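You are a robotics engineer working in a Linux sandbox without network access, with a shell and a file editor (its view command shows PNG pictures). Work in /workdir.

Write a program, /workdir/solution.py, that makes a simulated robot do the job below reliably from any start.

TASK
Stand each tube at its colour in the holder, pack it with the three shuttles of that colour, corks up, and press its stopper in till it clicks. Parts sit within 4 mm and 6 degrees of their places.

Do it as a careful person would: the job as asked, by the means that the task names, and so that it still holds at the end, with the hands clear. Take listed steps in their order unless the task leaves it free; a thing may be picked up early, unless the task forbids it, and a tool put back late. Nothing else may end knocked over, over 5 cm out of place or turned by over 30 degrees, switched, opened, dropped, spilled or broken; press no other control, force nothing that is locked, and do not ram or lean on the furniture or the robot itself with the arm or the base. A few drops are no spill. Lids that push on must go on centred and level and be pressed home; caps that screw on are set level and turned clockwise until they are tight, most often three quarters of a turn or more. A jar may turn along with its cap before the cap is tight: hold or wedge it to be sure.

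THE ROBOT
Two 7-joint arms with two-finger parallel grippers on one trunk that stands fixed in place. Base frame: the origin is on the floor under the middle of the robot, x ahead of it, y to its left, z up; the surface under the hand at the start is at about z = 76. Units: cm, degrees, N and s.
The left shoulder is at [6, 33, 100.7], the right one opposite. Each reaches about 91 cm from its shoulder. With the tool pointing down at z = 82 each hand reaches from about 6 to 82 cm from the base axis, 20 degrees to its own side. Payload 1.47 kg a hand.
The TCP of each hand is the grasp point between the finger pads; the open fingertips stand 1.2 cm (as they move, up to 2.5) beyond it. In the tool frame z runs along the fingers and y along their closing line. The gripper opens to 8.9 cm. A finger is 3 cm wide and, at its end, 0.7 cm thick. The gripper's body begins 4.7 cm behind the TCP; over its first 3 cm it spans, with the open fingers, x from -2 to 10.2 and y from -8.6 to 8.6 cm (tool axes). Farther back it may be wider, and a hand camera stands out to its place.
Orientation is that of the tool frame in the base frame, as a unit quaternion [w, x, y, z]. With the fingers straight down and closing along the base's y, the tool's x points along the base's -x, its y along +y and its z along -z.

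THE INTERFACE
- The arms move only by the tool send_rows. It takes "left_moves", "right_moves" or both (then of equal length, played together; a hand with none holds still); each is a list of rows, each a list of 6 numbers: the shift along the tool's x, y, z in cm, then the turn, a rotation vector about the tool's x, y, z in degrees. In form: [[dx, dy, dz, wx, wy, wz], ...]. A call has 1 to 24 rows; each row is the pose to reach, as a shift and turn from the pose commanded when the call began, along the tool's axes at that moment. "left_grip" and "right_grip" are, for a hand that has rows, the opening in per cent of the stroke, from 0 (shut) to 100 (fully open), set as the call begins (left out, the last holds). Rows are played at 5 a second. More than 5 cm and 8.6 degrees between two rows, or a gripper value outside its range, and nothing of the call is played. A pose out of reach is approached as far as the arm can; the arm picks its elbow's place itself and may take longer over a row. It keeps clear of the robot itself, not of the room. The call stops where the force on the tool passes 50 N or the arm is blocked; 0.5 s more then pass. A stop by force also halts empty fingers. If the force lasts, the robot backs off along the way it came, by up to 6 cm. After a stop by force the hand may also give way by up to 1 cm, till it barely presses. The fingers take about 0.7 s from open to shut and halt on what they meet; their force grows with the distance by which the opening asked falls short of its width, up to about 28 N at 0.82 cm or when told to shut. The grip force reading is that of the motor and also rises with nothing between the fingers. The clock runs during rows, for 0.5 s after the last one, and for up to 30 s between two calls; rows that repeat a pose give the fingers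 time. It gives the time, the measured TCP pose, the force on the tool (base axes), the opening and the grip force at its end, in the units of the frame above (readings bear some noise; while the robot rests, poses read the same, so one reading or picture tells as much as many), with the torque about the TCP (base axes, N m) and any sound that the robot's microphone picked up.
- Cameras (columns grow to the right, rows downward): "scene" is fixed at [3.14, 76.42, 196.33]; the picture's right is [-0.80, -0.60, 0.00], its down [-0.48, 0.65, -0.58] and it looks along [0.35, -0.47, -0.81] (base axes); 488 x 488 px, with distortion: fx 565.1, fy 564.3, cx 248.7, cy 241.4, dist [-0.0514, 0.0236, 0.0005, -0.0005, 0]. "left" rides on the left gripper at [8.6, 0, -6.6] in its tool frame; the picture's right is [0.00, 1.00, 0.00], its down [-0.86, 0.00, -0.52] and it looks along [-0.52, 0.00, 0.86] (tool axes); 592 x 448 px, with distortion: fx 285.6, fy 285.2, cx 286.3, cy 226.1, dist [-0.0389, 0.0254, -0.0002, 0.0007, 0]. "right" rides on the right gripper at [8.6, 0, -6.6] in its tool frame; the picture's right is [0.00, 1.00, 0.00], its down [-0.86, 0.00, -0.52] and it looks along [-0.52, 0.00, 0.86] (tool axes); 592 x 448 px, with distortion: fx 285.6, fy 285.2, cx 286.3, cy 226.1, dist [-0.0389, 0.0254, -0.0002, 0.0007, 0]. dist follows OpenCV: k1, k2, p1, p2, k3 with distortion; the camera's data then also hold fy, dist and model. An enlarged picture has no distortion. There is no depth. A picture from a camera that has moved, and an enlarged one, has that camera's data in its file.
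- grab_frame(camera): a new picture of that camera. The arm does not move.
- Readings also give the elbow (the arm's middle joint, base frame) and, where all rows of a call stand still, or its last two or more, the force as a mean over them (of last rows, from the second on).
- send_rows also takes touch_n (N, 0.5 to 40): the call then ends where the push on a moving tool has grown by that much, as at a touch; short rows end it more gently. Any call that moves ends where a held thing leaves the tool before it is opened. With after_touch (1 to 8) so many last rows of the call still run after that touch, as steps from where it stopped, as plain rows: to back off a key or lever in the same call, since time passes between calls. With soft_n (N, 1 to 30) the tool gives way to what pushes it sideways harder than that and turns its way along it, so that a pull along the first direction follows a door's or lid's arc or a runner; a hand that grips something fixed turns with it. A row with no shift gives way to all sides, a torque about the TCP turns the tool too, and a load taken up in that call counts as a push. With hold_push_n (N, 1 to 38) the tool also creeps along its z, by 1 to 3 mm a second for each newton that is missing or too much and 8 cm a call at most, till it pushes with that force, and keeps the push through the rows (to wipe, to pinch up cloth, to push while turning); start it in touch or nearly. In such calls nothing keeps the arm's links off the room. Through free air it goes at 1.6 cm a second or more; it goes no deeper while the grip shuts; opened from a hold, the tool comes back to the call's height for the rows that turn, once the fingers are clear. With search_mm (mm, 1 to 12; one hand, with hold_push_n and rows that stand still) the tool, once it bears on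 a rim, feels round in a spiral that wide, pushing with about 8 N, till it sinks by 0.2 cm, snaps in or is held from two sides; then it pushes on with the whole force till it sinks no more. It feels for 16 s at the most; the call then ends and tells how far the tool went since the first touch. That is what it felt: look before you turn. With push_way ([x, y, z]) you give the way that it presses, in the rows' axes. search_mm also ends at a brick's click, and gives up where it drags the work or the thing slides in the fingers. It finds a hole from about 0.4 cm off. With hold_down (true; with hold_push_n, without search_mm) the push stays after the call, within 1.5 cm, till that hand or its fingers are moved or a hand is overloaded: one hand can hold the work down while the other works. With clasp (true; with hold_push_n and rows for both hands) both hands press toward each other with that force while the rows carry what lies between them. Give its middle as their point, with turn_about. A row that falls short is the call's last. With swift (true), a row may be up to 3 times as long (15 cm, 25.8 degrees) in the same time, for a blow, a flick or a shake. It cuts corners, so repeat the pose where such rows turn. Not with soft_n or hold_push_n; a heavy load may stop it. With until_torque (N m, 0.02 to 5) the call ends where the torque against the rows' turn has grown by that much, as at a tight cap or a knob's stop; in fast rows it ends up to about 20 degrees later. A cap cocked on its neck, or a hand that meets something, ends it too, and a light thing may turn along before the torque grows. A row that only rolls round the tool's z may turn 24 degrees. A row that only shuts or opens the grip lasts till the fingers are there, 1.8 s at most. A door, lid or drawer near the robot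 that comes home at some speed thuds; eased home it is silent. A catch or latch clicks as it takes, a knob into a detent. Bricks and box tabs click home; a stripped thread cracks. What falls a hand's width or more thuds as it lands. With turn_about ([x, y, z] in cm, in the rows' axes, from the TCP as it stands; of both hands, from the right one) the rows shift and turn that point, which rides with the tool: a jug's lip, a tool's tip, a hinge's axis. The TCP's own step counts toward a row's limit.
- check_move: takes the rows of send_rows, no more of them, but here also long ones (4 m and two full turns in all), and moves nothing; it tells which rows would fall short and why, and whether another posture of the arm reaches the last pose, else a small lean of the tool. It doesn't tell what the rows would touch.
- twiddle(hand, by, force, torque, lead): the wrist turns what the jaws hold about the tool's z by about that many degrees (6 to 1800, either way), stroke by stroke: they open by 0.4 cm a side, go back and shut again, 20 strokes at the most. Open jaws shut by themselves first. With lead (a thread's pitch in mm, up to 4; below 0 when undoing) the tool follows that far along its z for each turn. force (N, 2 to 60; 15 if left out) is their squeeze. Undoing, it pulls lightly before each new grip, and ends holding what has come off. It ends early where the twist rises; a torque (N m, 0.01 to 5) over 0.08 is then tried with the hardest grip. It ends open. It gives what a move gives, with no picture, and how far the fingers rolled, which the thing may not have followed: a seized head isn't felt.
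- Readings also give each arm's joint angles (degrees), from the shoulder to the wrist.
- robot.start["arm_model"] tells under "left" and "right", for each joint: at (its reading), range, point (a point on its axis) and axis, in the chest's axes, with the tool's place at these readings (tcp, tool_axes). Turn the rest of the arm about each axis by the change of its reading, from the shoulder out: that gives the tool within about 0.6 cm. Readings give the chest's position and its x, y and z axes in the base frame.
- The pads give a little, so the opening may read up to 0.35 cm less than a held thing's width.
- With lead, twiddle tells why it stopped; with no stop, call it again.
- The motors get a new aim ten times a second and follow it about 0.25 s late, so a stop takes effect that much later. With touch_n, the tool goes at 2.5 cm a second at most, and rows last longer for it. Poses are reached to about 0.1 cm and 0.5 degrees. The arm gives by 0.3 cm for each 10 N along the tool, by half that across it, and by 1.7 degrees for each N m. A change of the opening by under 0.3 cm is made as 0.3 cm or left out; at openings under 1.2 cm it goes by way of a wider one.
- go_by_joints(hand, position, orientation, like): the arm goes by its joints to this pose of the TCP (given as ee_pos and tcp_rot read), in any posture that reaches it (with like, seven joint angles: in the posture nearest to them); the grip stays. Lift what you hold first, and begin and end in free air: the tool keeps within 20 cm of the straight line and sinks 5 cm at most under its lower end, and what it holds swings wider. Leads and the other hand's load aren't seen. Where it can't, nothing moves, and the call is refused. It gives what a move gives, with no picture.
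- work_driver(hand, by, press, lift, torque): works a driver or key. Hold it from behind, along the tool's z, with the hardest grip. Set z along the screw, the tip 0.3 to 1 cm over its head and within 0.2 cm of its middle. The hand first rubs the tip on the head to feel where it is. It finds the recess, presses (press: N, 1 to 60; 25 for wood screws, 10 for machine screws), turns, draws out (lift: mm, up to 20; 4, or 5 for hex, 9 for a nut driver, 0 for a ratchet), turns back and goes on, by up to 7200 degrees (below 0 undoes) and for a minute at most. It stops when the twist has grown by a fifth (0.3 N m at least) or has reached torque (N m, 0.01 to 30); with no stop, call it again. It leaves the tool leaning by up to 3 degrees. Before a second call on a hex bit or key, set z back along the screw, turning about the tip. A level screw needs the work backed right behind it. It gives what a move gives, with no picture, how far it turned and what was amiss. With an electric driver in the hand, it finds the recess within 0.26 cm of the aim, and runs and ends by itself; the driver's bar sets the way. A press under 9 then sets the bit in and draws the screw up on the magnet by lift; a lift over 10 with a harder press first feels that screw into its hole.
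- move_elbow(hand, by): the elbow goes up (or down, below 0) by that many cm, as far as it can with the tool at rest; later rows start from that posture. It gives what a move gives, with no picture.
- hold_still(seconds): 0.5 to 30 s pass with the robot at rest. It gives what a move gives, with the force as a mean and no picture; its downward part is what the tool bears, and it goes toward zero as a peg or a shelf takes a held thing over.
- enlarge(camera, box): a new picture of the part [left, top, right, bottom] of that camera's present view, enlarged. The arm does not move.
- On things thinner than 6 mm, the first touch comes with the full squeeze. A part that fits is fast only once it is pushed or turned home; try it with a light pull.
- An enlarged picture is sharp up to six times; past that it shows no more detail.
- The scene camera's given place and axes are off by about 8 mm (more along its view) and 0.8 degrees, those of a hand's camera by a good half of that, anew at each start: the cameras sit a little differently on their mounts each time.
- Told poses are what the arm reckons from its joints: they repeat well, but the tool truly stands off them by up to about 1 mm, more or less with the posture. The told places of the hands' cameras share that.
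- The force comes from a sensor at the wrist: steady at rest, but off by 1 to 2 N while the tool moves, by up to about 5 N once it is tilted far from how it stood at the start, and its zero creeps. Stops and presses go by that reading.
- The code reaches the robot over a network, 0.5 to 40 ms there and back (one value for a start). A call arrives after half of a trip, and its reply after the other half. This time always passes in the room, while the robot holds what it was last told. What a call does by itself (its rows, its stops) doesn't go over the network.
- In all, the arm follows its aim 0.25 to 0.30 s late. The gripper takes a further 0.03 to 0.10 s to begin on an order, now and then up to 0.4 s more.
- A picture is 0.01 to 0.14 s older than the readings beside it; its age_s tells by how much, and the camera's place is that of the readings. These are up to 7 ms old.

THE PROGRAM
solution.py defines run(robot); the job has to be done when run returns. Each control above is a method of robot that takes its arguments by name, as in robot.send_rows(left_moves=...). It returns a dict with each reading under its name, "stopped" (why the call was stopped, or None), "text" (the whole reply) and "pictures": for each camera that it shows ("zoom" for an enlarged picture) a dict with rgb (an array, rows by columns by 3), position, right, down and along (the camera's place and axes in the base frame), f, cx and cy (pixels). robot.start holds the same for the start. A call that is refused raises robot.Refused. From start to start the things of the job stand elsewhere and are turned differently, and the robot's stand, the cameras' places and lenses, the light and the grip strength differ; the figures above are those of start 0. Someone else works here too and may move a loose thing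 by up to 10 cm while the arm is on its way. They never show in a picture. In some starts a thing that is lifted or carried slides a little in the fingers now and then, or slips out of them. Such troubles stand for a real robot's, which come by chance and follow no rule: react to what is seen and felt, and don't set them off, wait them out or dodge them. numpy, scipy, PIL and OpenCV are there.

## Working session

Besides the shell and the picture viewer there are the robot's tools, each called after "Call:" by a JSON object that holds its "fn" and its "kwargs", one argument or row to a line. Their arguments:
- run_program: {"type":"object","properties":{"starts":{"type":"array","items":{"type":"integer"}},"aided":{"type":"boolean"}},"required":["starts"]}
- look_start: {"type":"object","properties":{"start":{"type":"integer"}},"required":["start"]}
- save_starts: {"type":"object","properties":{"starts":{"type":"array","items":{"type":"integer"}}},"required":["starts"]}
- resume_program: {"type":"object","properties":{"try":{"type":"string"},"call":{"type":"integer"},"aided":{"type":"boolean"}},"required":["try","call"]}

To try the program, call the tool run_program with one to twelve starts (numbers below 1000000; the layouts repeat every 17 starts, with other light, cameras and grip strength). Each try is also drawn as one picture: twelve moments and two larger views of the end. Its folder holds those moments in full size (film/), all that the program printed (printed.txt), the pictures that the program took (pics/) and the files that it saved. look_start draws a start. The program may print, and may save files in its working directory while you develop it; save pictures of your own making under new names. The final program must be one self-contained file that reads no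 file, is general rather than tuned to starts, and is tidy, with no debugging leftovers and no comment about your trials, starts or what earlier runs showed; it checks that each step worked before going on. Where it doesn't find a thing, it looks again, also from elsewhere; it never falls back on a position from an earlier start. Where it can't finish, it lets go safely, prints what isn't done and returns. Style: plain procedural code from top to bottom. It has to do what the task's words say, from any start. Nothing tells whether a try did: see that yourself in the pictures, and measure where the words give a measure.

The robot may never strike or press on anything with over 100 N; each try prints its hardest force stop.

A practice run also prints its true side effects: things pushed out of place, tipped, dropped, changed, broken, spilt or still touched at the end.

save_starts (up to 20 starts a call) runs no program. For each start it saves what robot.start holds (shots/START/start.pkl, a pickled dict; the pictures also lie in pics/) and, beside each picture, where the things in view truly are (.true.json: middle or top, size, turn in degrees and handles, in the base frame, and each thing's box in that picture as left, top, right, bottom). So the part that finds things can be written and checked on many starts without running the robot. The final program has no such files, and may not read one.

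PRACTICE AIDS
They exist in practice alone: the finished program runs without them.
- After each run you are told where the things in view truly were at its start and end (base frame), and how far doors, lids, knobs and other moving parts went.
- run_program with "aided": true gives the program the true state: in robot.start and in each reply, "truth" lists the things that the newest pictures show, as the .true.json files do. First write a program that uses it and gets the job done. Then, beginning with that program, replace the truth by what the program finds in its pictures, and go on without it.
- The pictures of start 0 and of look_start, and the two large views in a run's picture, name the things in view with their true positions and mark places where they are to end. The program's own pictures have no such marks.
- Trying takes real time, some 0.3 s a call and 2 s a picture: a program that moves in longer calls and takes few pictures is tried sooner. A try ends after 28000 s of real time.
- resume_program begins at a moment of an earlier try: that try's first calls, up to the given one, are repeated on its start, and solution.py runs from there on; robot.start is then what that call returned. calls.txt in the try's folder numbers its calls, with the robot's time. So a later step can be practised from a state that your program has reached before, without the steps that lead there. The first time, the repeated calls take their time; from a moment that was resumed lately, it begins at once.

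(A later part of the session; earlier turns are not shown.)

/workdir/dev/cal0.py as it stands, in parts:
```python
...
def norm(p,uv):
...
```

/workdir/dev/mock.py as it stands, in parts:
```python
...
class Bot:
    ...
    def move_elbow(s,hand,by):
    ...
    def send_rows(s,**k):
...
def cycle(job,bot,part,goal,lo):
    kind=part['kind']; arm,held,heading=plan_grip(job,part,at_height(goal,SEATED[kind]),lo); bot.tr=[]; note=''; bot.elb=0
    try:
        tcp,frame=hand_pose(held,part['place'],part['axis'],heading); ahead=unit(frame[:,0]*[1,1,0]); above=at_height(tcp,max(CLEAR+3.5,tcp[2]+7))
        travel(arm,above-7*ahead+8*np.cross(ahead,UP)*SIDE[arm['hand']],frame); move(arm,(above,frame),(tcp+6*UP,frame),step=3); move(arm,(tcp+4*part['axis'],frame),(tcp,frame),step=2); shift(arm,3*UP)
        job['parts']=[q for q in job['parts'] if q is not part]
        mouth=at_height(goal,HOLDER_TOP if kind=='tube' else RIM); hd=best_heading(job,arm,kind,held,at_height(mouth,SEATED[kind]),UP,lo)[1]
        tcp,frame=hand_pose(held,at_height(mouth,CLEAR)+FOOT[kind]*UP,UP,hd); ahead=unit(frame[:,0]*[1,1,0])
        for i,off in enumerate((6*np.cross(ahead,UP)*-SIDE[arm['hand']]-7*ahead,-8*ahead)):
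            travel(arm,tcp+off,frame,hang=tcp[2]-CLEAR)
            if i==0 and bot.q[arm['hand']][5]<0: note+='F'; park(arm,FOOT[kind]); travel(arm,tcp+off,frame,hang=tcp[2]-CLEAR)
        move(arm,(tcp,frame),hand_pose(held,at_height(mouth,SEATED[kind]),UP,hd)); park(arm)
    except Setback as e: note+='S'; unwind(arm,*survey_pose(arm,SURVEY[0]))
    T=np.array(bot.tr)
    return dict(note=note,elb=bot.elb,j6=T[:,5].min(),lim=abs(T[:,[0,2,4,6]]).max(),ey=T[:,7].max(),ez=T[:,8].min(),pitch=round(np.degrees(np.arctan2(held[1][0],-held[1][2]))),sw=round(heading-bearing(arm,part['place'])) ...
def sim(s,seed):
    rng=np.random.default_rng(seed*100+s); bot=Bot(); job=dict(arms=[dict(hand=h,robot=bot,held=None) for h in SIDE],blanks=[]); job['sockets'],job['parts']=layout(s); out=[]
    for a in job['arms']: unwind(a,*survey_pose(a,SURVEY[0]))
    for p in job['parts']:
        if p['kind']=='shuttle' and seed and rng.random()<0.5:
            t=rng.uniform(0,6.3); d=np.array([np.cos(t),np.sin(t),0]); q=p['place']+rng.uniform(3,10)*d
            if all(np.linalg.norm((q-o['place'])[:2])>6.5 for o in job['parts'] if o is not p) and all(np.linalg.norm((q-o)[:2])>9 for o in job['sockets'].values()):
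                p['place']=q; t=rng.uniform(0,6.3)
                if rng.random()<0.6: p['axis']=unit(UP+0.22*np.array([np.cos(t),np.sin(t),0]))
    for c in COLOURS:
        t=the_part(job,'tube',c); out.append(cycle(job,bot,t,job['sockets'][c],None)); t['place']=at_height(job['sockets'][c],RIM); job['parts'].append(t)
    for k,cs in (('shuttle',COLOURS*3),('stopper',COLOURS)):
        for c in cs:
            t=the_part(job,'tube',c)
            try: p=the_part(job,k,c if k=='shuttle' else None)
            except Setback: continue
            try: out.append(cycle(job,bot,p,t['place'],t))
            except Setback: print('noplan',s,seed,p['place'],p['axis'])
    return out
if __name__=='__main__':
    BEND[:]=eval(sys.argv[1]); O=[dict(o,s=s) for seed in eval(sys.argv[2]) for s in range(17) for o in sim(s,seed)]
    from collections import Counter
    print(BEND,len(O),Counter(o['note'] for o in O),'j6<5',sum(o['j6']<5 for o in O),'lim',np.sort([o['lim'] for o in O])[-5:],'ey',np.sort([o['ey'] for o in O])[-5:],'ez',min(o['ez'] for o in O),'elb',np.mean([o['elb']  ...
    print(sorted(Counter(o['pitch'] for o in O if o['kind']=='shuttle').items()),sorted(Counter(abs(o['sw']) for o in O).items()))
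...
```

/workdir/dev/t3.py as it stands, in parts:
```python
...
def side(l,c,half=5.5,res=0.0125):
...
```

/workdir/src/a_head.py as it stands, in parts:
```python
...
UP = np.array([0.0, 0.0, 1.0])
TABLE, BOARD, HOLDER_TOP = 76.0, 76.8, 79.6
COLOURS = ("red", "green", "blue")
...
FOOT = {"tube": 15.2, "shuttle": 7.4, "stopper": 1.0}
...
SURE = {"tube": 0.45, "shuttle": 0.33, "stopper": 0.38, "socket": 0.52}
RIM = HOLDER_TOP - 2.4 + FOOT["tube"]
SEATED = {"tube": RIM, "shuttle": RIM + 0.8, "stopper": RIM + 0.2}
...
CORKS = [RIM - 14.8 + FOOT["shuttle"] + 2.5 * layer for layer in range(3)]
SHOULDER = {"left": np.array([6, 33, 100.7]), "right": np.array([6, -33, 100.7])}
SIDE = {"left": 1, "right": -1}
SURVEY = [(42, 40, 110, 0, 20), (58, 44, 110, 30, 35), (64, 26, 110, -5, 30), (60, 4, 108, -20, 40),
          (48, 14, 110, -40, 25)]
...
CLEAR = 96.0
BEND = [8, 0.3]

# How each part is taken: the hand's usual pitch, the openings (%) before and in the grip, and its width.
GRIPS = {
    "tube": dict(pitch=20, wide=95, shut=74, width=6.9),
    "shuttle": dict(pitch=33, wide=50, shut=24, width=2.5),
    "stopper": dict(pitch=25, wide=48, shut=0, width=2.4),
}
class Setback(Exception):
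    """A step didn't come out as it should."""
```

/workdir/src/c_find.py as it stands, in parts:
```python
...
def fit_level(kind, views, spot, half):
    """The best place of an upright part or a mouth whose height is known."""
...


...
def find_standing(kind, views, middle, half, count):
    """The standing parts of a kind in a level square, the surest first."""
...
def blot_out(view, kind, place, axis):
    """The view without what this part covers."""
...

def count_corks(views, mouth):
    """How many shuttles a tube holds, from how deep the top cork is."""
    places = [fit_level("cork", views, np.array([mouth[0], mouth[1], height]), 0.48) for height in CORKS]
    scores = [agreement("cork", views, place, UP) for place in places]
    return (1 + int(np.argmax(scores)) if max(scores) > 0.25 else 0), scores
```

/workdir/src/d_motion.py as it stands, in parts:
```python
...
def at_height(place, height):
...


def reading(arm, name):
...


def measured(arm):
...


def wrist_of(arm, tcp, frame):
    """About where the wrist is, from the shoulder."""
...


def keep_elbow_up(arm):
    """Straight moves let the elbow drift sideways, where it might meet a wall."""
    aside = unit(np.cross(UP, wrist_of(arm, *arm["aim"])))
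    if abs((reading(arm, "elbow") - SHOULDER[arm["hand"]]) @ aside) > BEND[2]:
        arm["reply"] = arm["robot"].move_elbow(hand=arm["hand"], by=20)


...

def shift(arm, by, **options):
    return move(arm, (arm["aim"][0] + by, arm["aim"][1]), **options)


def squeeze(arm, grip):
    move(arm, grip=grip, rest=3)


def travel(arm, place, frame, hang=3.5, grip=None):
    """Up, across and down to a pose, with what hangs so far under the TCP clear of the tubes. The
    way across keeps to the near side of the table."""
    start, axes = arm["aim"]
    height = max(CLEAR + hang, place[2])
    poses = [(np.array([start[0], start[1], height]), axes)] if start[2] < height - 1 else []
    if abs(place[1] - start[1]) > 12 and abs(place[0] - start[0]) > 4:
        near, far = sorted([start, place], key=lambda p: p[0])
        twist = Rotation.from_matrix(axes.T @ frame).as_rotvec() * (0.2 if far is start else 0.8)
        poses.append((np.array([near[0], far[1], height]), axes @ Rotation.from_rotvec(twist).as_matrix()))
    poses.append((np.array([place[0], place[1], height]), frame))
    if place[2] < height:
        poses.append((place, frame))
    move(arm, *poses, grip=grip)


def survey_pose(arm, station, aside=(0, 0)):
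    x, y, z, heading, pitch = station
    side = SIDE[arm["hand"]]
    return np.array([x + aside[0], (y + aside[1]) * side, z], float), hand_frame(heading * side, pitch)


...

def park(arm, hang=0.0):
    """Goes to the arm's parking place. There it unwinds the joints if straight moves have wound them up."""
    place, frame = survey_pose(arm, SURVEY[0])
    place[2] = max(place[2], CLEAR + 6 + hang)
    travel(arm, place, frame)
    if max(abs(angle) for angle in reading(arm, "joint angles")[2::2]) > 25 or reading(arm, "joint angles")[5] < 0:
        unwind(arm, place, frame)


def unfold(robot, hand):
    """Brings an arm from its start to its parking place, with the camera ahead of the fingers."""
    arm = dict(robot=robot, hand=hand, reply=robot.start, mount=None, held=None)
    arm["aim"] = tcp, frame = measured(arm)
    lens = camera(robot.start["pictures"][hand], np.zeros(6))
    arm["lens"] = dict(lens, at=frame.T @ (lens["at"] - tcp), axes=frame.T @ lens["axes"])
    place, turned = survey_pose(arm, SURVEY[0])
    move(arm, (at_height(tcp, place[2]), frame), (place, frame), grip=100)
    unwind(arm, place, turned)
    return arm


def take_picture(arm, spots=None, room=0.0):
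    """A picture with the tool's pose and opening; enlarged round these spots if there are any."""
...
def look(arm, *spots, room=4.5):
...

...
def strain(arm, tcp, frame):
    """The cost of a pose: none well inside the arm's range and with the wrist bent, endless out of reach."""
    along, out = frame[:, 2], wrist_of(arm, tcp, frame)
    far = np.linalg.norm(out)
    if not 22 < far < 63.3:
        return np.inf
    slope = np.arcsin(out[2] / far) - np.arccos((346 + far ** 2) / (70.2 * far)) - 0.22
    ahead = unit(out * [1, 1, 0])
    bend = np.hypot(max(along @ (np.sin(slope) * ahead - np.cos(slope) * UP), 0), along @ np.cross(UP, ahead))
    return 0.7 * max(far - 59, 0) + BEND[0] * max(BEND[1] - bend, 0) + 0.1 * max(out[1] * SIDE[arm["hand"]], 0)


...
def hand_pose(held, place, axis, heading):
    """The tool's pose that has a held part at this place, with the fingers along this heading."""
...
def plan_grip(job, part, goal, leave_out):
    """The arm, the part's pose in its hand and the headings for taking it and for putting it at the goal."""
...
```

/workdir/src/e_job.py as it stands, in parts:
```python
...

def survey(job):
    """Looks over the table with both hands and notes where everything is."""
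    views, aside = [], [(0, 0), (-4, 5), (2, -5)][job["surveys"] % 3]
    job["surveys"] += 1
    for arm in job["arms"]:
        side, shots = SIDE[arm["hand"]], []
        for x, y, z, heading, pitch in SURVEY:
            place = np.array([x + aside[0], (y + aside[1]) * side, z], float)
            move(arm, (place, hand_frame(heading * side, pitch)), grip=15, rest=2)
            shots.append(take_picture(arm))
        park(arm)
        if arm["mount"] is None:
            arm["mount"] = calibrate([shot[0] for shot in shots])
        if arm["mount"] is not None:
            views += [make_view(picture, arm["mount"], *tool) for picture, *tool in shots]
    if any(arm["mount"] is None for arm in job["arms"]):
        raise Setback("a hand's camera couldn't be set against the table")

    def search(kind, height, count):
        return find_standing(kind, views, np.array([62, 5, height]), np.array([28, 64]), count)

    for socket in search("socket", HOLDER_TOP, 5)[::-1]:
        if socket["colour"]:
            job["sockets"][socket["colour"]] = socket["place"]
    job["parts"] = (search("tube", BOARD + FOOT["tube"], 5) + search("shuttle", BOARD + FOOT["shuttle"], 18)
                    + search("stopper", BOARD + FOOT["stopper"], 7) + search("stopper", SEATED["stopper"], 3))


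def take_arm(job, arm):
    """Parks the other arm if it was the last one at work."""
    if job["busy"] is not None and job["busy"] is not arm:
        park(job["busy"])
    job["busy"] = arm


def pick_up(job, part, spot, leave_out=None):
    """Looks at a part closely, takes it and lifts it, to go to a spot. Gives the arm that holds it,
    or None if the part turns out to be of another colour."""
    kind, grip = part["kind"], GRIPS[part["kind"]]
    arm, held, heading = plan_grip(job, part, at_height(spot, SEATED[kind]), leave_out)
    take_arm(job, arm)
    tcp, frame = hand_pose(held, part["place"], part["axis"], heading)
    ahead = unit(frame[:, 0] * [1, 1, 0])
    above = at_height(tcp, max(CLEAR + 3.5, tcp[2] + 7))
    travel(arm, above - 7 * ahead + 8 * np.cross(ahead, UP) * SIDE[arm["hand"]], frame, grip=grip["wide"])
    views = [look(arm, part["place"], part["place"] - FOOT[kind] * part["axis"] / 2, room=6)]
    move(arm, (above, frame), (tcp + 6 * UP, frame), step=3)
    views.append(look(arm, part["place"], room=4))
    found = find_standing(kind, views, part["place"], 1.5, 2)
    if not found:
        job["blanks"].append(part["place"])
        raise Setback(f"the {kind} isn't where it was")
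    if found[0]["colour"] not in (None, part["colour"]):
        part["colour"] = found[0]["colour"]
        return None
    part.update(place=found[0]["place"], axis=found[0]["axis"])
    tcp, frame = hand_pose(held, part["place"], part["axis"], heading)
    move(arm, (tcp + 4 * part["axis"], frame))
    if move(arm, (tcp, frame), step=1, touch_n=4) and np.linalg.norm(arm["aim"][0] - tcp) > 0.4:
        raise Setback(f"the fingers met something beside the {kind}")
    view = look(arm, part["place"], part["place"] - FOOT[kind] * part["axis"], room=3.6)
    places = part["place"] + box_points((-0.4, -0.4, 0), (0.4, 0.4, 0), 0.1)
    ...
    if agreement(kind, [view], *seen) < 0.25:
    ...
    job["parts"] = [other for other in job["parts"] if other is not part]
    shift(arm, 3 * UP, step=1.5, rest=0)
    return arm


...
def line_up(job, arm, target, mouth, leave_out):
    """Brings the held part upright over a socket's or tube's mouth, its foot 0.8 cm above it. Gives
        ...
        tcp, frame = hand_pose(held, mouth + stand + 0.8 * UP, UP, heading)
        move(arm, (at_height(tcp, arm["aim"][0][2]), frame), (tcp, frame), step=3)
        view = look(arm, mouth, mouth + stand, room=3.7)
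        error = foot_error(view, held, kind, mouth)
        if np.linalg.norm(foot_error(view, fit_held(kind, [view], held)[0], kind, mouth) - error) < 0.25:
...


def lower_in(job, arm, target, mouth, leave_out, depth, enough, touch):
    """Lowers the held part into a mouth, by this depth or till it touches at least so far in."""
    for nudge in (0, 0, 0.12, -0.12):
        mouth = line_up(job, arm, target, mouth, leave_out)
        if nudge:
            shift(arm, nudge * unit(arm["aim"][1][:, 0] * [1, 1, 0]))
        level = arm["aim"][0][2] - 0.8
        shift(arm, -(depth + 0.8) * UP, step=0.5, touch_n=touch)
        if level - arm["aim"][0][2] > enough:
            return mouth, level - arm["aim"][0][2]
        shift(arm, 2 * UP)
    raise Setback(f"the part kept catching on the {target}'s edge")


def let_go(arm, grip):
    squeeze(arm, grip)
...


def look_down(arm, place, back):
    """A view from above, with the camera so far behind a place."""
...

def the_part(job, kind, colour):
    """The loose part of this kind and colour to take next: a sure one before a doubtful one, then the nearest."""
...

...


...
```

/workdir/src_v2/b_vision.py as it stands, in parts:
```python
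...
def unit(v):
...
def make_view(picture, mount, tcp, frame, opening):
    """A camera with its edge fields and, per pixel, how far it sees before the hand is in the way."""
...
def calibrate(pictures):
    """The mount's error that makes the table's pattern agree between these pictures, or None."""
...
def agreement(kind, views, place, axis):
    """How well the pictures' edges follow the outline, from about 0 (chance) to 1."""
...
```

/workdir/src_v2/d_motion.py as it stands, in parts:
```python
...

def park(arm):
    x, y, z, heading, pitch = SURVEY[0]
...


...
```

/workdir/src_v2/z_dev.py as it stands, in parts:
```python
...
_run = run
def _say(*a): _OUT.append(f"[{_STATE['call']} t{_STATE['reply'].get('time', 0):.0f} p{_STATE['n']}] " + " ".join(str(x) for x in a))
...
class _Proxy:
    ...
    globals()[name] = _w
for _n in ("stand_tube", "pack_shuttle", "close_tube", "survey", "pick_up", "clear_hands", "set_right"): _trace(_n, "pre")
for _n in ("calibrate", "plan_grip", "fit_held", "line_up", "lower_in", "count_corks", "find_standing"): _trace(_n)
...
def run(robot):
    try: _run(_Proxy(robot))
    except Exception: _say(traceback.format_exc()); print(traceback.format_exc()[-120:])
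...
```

```bash
cd /workdir; python3 - <<'E'
import re
def sub(path, old, new, count=1):
    s=open(path).read(); assert old in s, (path, old[:60]); open(path,'w').write(s.replace(old,new,count))
def cut(path, a, b, new):
    s=open(path).read(); i=s.index(a); j=s.index(b,i) if b else len(s); open(path,'w').write(s[:i]+new+s[j:])
sub('src/a_head.py','BEND = [8, 0.3]\n','')
sub('src/d_motion.py','BEND[0] * max(BEND[1] - bend, 0)','8 * max(0.3 - bend, 0)')
cut('src/d_motion.py','def keep_elbow_up','def shift(','''def path_through(arm, poses, step, rest):
    """Poses a step apart on the straight ways through these, each of which is held for some rows."""
    path, (at, axes) = [], arm["aim"]
    for place, frame in poses:
        twist = Rotation.from_matrix(axes.T @ frame).as_rotvec()
        count = int(np.ceil(max(np.linalg.norm(place - at) / step, np.linalg.norm(twist) / 0.14, 1)))
        for share in np.minimum(np.arange(1, count + rest + 1) / count, 1):
            path.append((at + share * (place - at), axes @ Rotation.from_rotvec(share * twist).as_matrix()))
        at, axes = place, frame
    return path


def play(arm, path, grip=None, **options):
    """Plays a path in one call. Tells whether it ended at a touch."""
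    at, axes = arm["aim"]
    options[arm["hand"] + "_moves"] = [
        (axes.T @ (place - at)).tolist() + Rotation.from_matrix(axes.T @ frame).as_rotvec(degrees=True).tolist()
        for place, frame in path]
    if grip is not None:
        options[arm["hand"] + "_grip"] = grip
    arm["reply"] = arm["robot"].send_rows(**options)
    stopped, (place, frame) = arm["reply"]["stopped"], measured(arm)
    if stopped and "touch_n" in options and "row's line" in stopped:
        arm["aim"] = place, axes
        return True
    if stopped or np.linalg.norm(place - path[-1][0]) > 0.35 + 0.04 * np.linalg.norm(reading(arm, "contact_force")):
        arm["aim"] = place, frame
        raise Setback(stopped or "the arm fell short of its aim")
    arm["aim"] = path[-1]
    return False


def move(arm, *poses, step=3.0, rest=1, **options):
    """A short move through these poses."""
    return play(arm, path_through(arm, poses, step, rest), **options)


def glide(arm, *poses, grip=None):
    """A long move through these poses, in legs. The elbow drifts sideways on the way, where it might
    meet a wall, so it is brought back up between them."""
    path = path_through(arm, poses, 4.5, 1)
    for leg in np.array_split(np.arange(len(path)), int(np.ceil(len(path) / 6))):
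        play(arm, [path[i] for i in leg], grip)
        aside = unit(np.cross(UP, wrist_of(arm, *arm["aim"])))
        if abs((reading(arm, "elbow") - SHOULDER[arm["hand"]]) @ aside) > 4:
            arm["reply"] = arm["robot"].move_elbow(hand=arm["hand"], by=20)


''')
sub('src/d_motion.py','    move(arm, grip=grip, rest=3)','    move(arm, arm["aim"], grip=grip, rest=3)')
sub('src/d_motion.py','    move(arm, *poses, grip=grip)','    glide(arm, *poses, grip=grip)')
sub('src/d_motion.py','''    move(arm, (at_height(tcp, place[2]), frame), (place, frame), grip=100)''','''    move(arm, (at_height(tcp, place[2]), frame), (place, frame), step=4.5, grip=100)''')
sub('src/d_motion.py','''def park(arm, hang=0.0):''','def park(arm):')
sub('src/d_motion.py','''    place[2] = max(place[2], CLEAR + 6 + hang)
''','')
sub('src/d_motion.py','[(np.array([start[0], start[1], height]), axes)]','[(at_height(start, height), axes)]')
sub('src/d_motion.py','(np.array([place[0], place[1], height]), frame)','(at_height(place, height), frame)')
cut('src/c_find.py','def count_corks',None,'''def count_corks(views, mouth):
    """How many shuttles a tube holds, from how deep the top cork is; 0 if no cork shows."""
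    places = [fit_level("cork", views, np.array([mouth[0], mouth[1], height]), 0.48) for height in CORKS]
    scores = [agreement("cork", views, place, UP) for place in places]
    return 1 + int(np.argmax(scores)) if max(scores) > 0.3 else 0
''')
cut('src/e_job.py','def survey','def pick_up','''def survey(job):
    """Looks over the table with both hands, each time from other places, and notes where everything is."""
    views, aside = [], [(0, 0), (-4, 5), (2, -5)][job["surveys"] % 3]
    job["surveys"] += 1
    for arm in job["arms"]:
        shots = []
        for station in SURVEY:
            glide(arm, survey_pose(arm, station, aside), grip=15)
            shots.append(take_picture(arm))
        park(arm)
        if arm["mount"] is None:
            arm["mount"] = calibrate([shot[0] for shot in shots])
        if arm["mount"] is not None:
            views += [make_view(picture, arm["mount"], *tool) for picture, *tool in shots]
    if any(arm["mount"] is None for arm in job["arms"]):
        raise Setback("a hand's camera couldn't be set against the table")

    def search(kind, height, count):
        return find_standing(kind, views, np.array([62, 5, height]), np.array([28, 64]), count)

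    for socket in search("socket", HOLDER_TOP, 5)[::-1]:
        if socket["colour"] and socket["colour"] not in job["stood"]:
            job["sockets"][socket["colour"]] = socket["place"]
    tubes = list(job["stood"].values())
    for tube in search("tube", BOARD + FOOT["tube"], 5):
        if all(np.linalg.norm(tube["place"] - other["place"]) > 5 for other in tubes):
            tubes.append(tube)
    job["parts"] = (tubes + search("shuttle", BOARD + FOOT["shuttle"], 16)
                    + search("stopper", BOARD + FOOT["stopper"], 7) + search("stopper", SEATED["stopper"], 3))


def loose(job, kind, colour=None):
    """The parts of this kind and colour that are yet to be placed, the one to take next first: a sure
    one before a doubtful one, then the nearest."""
    def misses(part):
        return sum(np.linalg.norm(part["place"] - place) < 1 for place in job["misses"])

    def placed(part):
        tubes = [tube for name, tube in job["stood"].items() if kind != "stopper" or name in job["closed"]]
        return any(np.linalg.norm((part["place"] - tube["place"])[:2]) < 3 for tube in tubes)

    found = [part for part in job["parts"] if part["kind"] == kind and part["colour"] in (colour, None)
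             and misses(part) < 3 and not placed(part)]
    return sorted(found, key=lambda part: (misses(part), part["colour"] != colour, part["score"] < SURE[kind] + 0.04,
                                           part["place"][2] < RIM - 5, part["place"][0]))


''')
sub('src/e_job.py','''    take_arm(job, arm)
''','')
sub('src/e_job.py','''    arm, held, heading = plan_grip(''','''    job["misses"].append(part["place"])
    arm, held, heading = plan_grip(''')
sub('src/e_job.py','''        job["blanks"].append(part["place"])
''','')
sub('src/e_job.py','''    shift(arm, 3 * UP, step=1.5, rest=0)
''','''    job["misses"].pop()
    shift(arm, 3 * UP, step=1.5, rest=0)
''')
sub('src/e_job.py','move(arm, (above, frame), (tcp + 6 * UP, frame), step=3)','move(arm, (above, frame), (tcp + 6 * UP, frame))')
sub('src/e_job.py','''(tcp, frame), step=3)
        view = look(arm, mouth, mouth + stand, room=3.7)
''','''(tcp, frame))
        view = look(arm, mouth, mouth + stand, room=3.7)
        views.append(blot_out(view, kind, view["tcp"] + frame @ held[0], frame @ held[1]))
        mouth = fit_level(target, views, mouth, 0.48)
''')
cut('src/e_job.py','def lower_in','def let_go','''def lower_in(job, arm, target, mouth, leave_out, depth, enough, touch):
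    """Lowers the held part into a mouth, by this depth or till it touches at least so far in. If it
    catches on the edge, it is tried a millimetre to each side."""
    for attempt in range(3):
        mouth = line_up(job, arm, target, mouth, leave_out)
        hover, frame = arm["aim"]
        for turn in np.radians([0, 120, 240, 0]) + 0.7 * attempt:
            shift(arm, -(depth + 0.8) * UP, step=0.5, touch_n=touch)
            if hover[2] - 0.8 - arm["aim"][0][2] > enough:
                return mouth
            move(arm, (hover + [0.11 * np.cos(turn), 0.11 * np.sin(turn), 0], frame))
    raise Setback(f"the part kept catching on the {target}'s edge")


''')
cut('src/e_job.py','def the_part',None,'''def count_inside(arm, mouth):
    """Looks into a tube and gives how many shuttles it holds. Its mouth has to be clear."""
    views = [look_down(arm, mouth, 1.5), look_down(arm, mouth, -1.5)]
    mouth = fit_level("rim", views, mouth, 0.48)
    if agreement("rim", views, mouth, UP) < 0.35:
        raise Setback("the tube's mouth isn't clear")
    return count_corks(views, mouth)


def stand_tube(job, tube, colour):
    arm = pick_up(job, tube, job["sockets"][colour])
    if arm is None:
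        return
    socket = lower_in(job, arm, "socket", job["sockets"][colour], None, 3.0, 1.9, 5)
    let_go(arm, 92)
    views = [look_down(arm, at_height(socket, RIM), 0)]
    place = fit_level("rim", views, at_height(socket, RIM), 0.48)
    if agreement("rim", views, place, UP) < 0.35:
        raise Setback(f"the {colour} tube doesn't stand in its socket")
    job["stood"][colour] = dict(tube, place=place, axis=UP, colour=colour)
    job["parts"].append(job["stood"][colour])
    park(arm)


def pack_shuttle(job, shuttle, colour):
    tube = job["stood"][colour]
    arm = pick_up(job, shuttle, tube["place"], tube)
    if arm is None:
        return
    tube["place"] = lower_in(job, arm, "rim", tube["place"], tube, 6.6, 3.0, 3)
    let_go(arm, 38)
    if count_inside(arm, tube["place"]) < 3 and job["packed"][colour] == 2:
        raise Setback(f"the {colour} tube doesn't look full")
    job["packed"][colour] += 1
    park(arm)


def recount(job, colour):
    """With no shuttle of its colour left on the table, a tube may be full after all."""
    tube = job["stood"][colour]
    arm, held, heading = plan_grip(job, dict(tube, kind="stopper"), tube["place"], tube)
    tcp, frame = hand_pose(held, at_height(tube["place"], CLEAR + 3), UP, heading)
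    travel(arm, tcp, frame, grip=38)
    if count_inside(arm, tube["place"]) == 3:
        job["packed"][colour] = 3
    park(arm)


def close_tube(job, stopper, colour):
    tube = job["stood"][colour]
    arm = pick_up(job, stopper, tube["place"], tube)
    mouth = lower_in(job, arm, "rim", tube["place"], tube, 1.2, 0.3, 4)
    clicked = "snap" in arm["reply"]["text"]
    for _ in range(14):
        shift(arm, -0.3 * UP)
        clicked = clicked or "snap" in arm["reply"]["text"]
        if reading(arm, "contact_force")[2] > (24 if clicked else 36):
            break
    shift(arm, (measured(arm)[0][2] - arm["aim"][0][2]) * UP)
    if not clicked:
        raise Setback(f"the {colour} tube's stopper didn't click")
    let_go(arm, 48)
    job["closed"].add(colour)
    job["parts"] += find_standing("stopper", [look_down(arm, mouth, 0)], at_height(mouth, SEATED["stopper"]), 1.0, 1)
    park(arm)


def clear_hands(job):
    """Puts back what a hand still holds, opens the fingers and parks the arms."""
    for arm in job["arms"]:
        held, arm["held"] = arm["held"], None
        if held and abs(reading(arm, "opening") - GRIPS[held["part"]["kind"]]["width"]) < 0.15:
            part = held["part"]
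            tcp, frame = hand_pose(held["pose"], part["place"], part["axis"], held["heading"])
            travel(arm, tcp + 2 * UP, frame, hang=FOOT[part["kind"]] + 2)
            shift(arm, -2.2 * UP, step=0.5, touch_n=3)
        squeeze(arm, min(reading(arm, "opening") / 0.089 + 16, 100))
        park(arm)


def work(job):
    """Does every step that can be done with the parts that were found."""
    for colour in COLOURS:
        while colour not in job["stood"] and colour in job["sockets"] and loose(job, "tube", colour):
            stand_tube(job, loose(job, "tube", colour)[0], colour)
    for layer in range(3):
        for colour in job["stood"]:
            while job["packed"][colour] == layer and loose(job, "shuttle", colour):
                pack_shuttle(job, loose(job, "shuttle", colour)[0], colour)
    for colour in job["stood"]:
        if job["packed"][colour] < 3:
            recount(job, colour)
        if job["packed"][colour] == 3 and colour not in job["closed"] and loose(job, "stopper"):
            close_tube(job, loose(job, "stopper")[0], colour)


def steps_done(job):
    return len(job["stood"]) + sum(job["packed"].values()) + len(job["closed"])


def run(robot):
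    job = dict(arms=[unfold(robot, hand) for hand in SIDE], surveys=0, sockets={}, parts=[], misses=[],
               stood={}, packed=dict.fromkeys(COLOURS, 0), closed=set())
    idle = 0
    while len(job["closed"]) < 3 and idle < 4:
        before = steps_done(job)
        try:
            survey(job)
            work(job)
        except (Setback, robot.Refused) as setback:
            print("setback:", setback)
        try:
            clear_hands(job)
        except (Setback, robot.Refused) as setback:
            print("setback:", setback)
        idle = 0 if steps_done(job) > before else idle + 1
    for colour in COLOURS:
        if colour not in job["closed"]:
            print(f"not done: the {colour} tube", "stands" if colour in job["stood"] else "isn't",
                  f"in the holder, holds {job['packed'][colour]} of 3 shuttles and isn't closed")
''')
sub('src/z_dev.py','''    try: _run(_Proxy(robot))''','''    globals()["print"] = lambda *a: _say(*a) if a[0] == "setback:" else sys.stdout.write(" ".join(map(str, a)) + "\\n")
    try: _run(_Proxy(robot))''')
sub('src/z_dev.py','"set_right")','"recount")')
sub('dev/mock.py',"            if i==0 and bot.q[arm['hand']][5]<0: note+='F'; park(arm,FOOT[kind]); travel(arm,tcp+off,frame,hang=tcp[2]-CLEAR)\n","            if i==0 and bot.q[arm['hand']][5]<0: note+='F'\n")
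sub('dev/mock.py',"BEND[:]=eval(sys.argv[1]); ","")
sub('dev/mock.py',"print(BEND,","print(")
sub('dev/mock.py',"def sim(","def the_part(job,kind,colour):\n    c=[p for p in job['parts'] if p['kind']==kind and p['colour']==colour]\n    if not c: raise Setback()\n    return min(c,key=lambda p:p['place'][0])\ndef sim(")
E
dev/build.sh; cd dev; python3 mock.py 0 "[0,1,2]" v > /tmp/m0.txt 2>&1 & python3 mock.py 0 "[3,4,5]" v > /tmp/m1.txt 2>&1; wait; cut -c1-260 /tmp/m0.txt /tmp/m1.txt
```

```text
1106 ../solution.py
765 Counter({'': 765}) j6<5 1 lim [118.01 123.93 128.61 132.78 141.25] ey [47.66 47.66 49.21 49.48 49.51] ez 115.24689186290726 elb 2.5281045751633986
[(23, 9), (28, 40), (33, 363), (38, 40), (43, 1), (48, 6)] [(0, 161), (12, 35), (24, 388), (36, 177), (50, 1), (65, 3)]
{'note': '', 'elb': 4, 'j6': 13, 'lim': 118, 'ey': 50, 'ez': 115, 'pitch': 48, 'sw': -24, 'kind': 'shuttle', 'p': array([ 68.  , -22.3 ,  84.15]), 'lean': 0, 's': 9}
{'note': '', 'elb': 4, 'j6': 13, 'lim': 91, 'ey': 49, 'ez': 122, 'pitch': 33, 'sw': -24, 'kind': 'shuttle', 'p': array([ 45.23, -16.31,  84.15]), 'lean': 0, 's': 8}
{'note': '', 'elb': 4, 'j6': 13, 'lim': 118, 'ey': 49, 'ez': 115, 'pitch': 48, 'sw': -24, 'kind': 'shuttle', 'p': array([ 68.  , -22.3 ,  84.15]), 'lean': 0, 's': 9}
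765 Counter({'': 765}) j6<5 5 lim [130.04 131.11 133.32 134.66 137.  ] ey [48.08 48.62 49.33 49.51 50.57] ez 114.47199992965567 elb 2.5202614379084967
[(18, 1), (23, 10), (28, 44), (33, 357), (38, 35), (43, 6), (48, 6)] [(0, 162), (12, 43), (24, 379), (36, 175), (65, 6)]
{'note': '', 'elb': 3, 'j6': 7, 'lim': 95, 'ey': 49, 'ez': 124, 'pitch': 33, 'sw': 12, 'kind': 'shuttle', 'p': array([ 65.72, -12.62,  84.15]), 'lean': 12, 's': 10}
{'note': '', 'elb': 3, 'j6': -6, 'lim': 122, 'ey': 47, 'ez': 119, 'pitch': 38, 'sw': 12, 'kind': 'shuttle', 'p': array([ 65.04, -28.81,  84.15]), 'lean': 12, 's': 13}
{'note': '', 'elb': 4, 'j6': 28, 'lim': 118, 'ey': 51, 'ez': 121, 'pitch': 33, 'sw': -36, 'kind': 'shuttle', 'p': array([ 44.36, -18.14,  84.15]), 'lean': 12, 's': 0}
{'note': '', 'elb': 4, 'j6': 13, 'lim': 118, 'ey': 50, 'ez': 115, 'pitch': 48, 'sw': -24, 'kind': 'shuttle', 'p': array([ 68.  , -22.3 ,  84.15]), 'lean': 0, 's': 9}
{'note': '', 'elb': 1, 'j6': -33, 'lim': 117, 'ey': 49, 'ez': 122, 'pitch': 33, 'sw': 12, 'kind': 'shuttle', 'p': array([ 55.45, -21.39,  84.15]), 'lean': 12, 's': 16}
```

```bash
cd /workdir; python3 - <<'E'
def sub(path, old, new, count=1):
    s=open(path).read(); assert old in s, (path, old[:60]); open(path,'w').write(s.replace(old,new,count))
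sub('src/d_motion.py','len(path) / 6','len(path) / 5')
sub('src/d_motion.py','@ aside) > 4','@ aside) > 3')
sub('src/e_job.py','''        return None
    part.update(''','''        return None
    if part["colour"] is None and kind != "stopper":
        raise Setback(f"the {kind}'s colour doesn't show")
    part.update(''')
E
dev/build.sh; cd dev; python3 mock.py 0 "[0,1,2]" v > /tmp/m0.txt 2>&1 & python3 mock.py 0 "[3,4,5]" v > /tmp/m1.txt 2>&1; wait; cut -c1-200 /tmp/m0.txt /tmp/m1.txt | grep Counter; python3 -m pyflakes ../solution.py 2>&1 | head
```

```text
1108 ../solution.py
765 Counter({'': 765}) j6<5 1 lim [118.22 123.86 128.61 133.05 141.24] ey [46.55 46.55 48.94 49.03 49.29] ez 115.2443759514197 elb 3.4379084967320264
765 Counter({'': 765}) j6<5 4 lim [130.82 131.11 134.41 134.76 137.04] ey [47.28 47.45 48.82 49.17 49.34] ez 114.6355738130377 elb 3.4379084967320264
python3.13: No module named pyflakes
```

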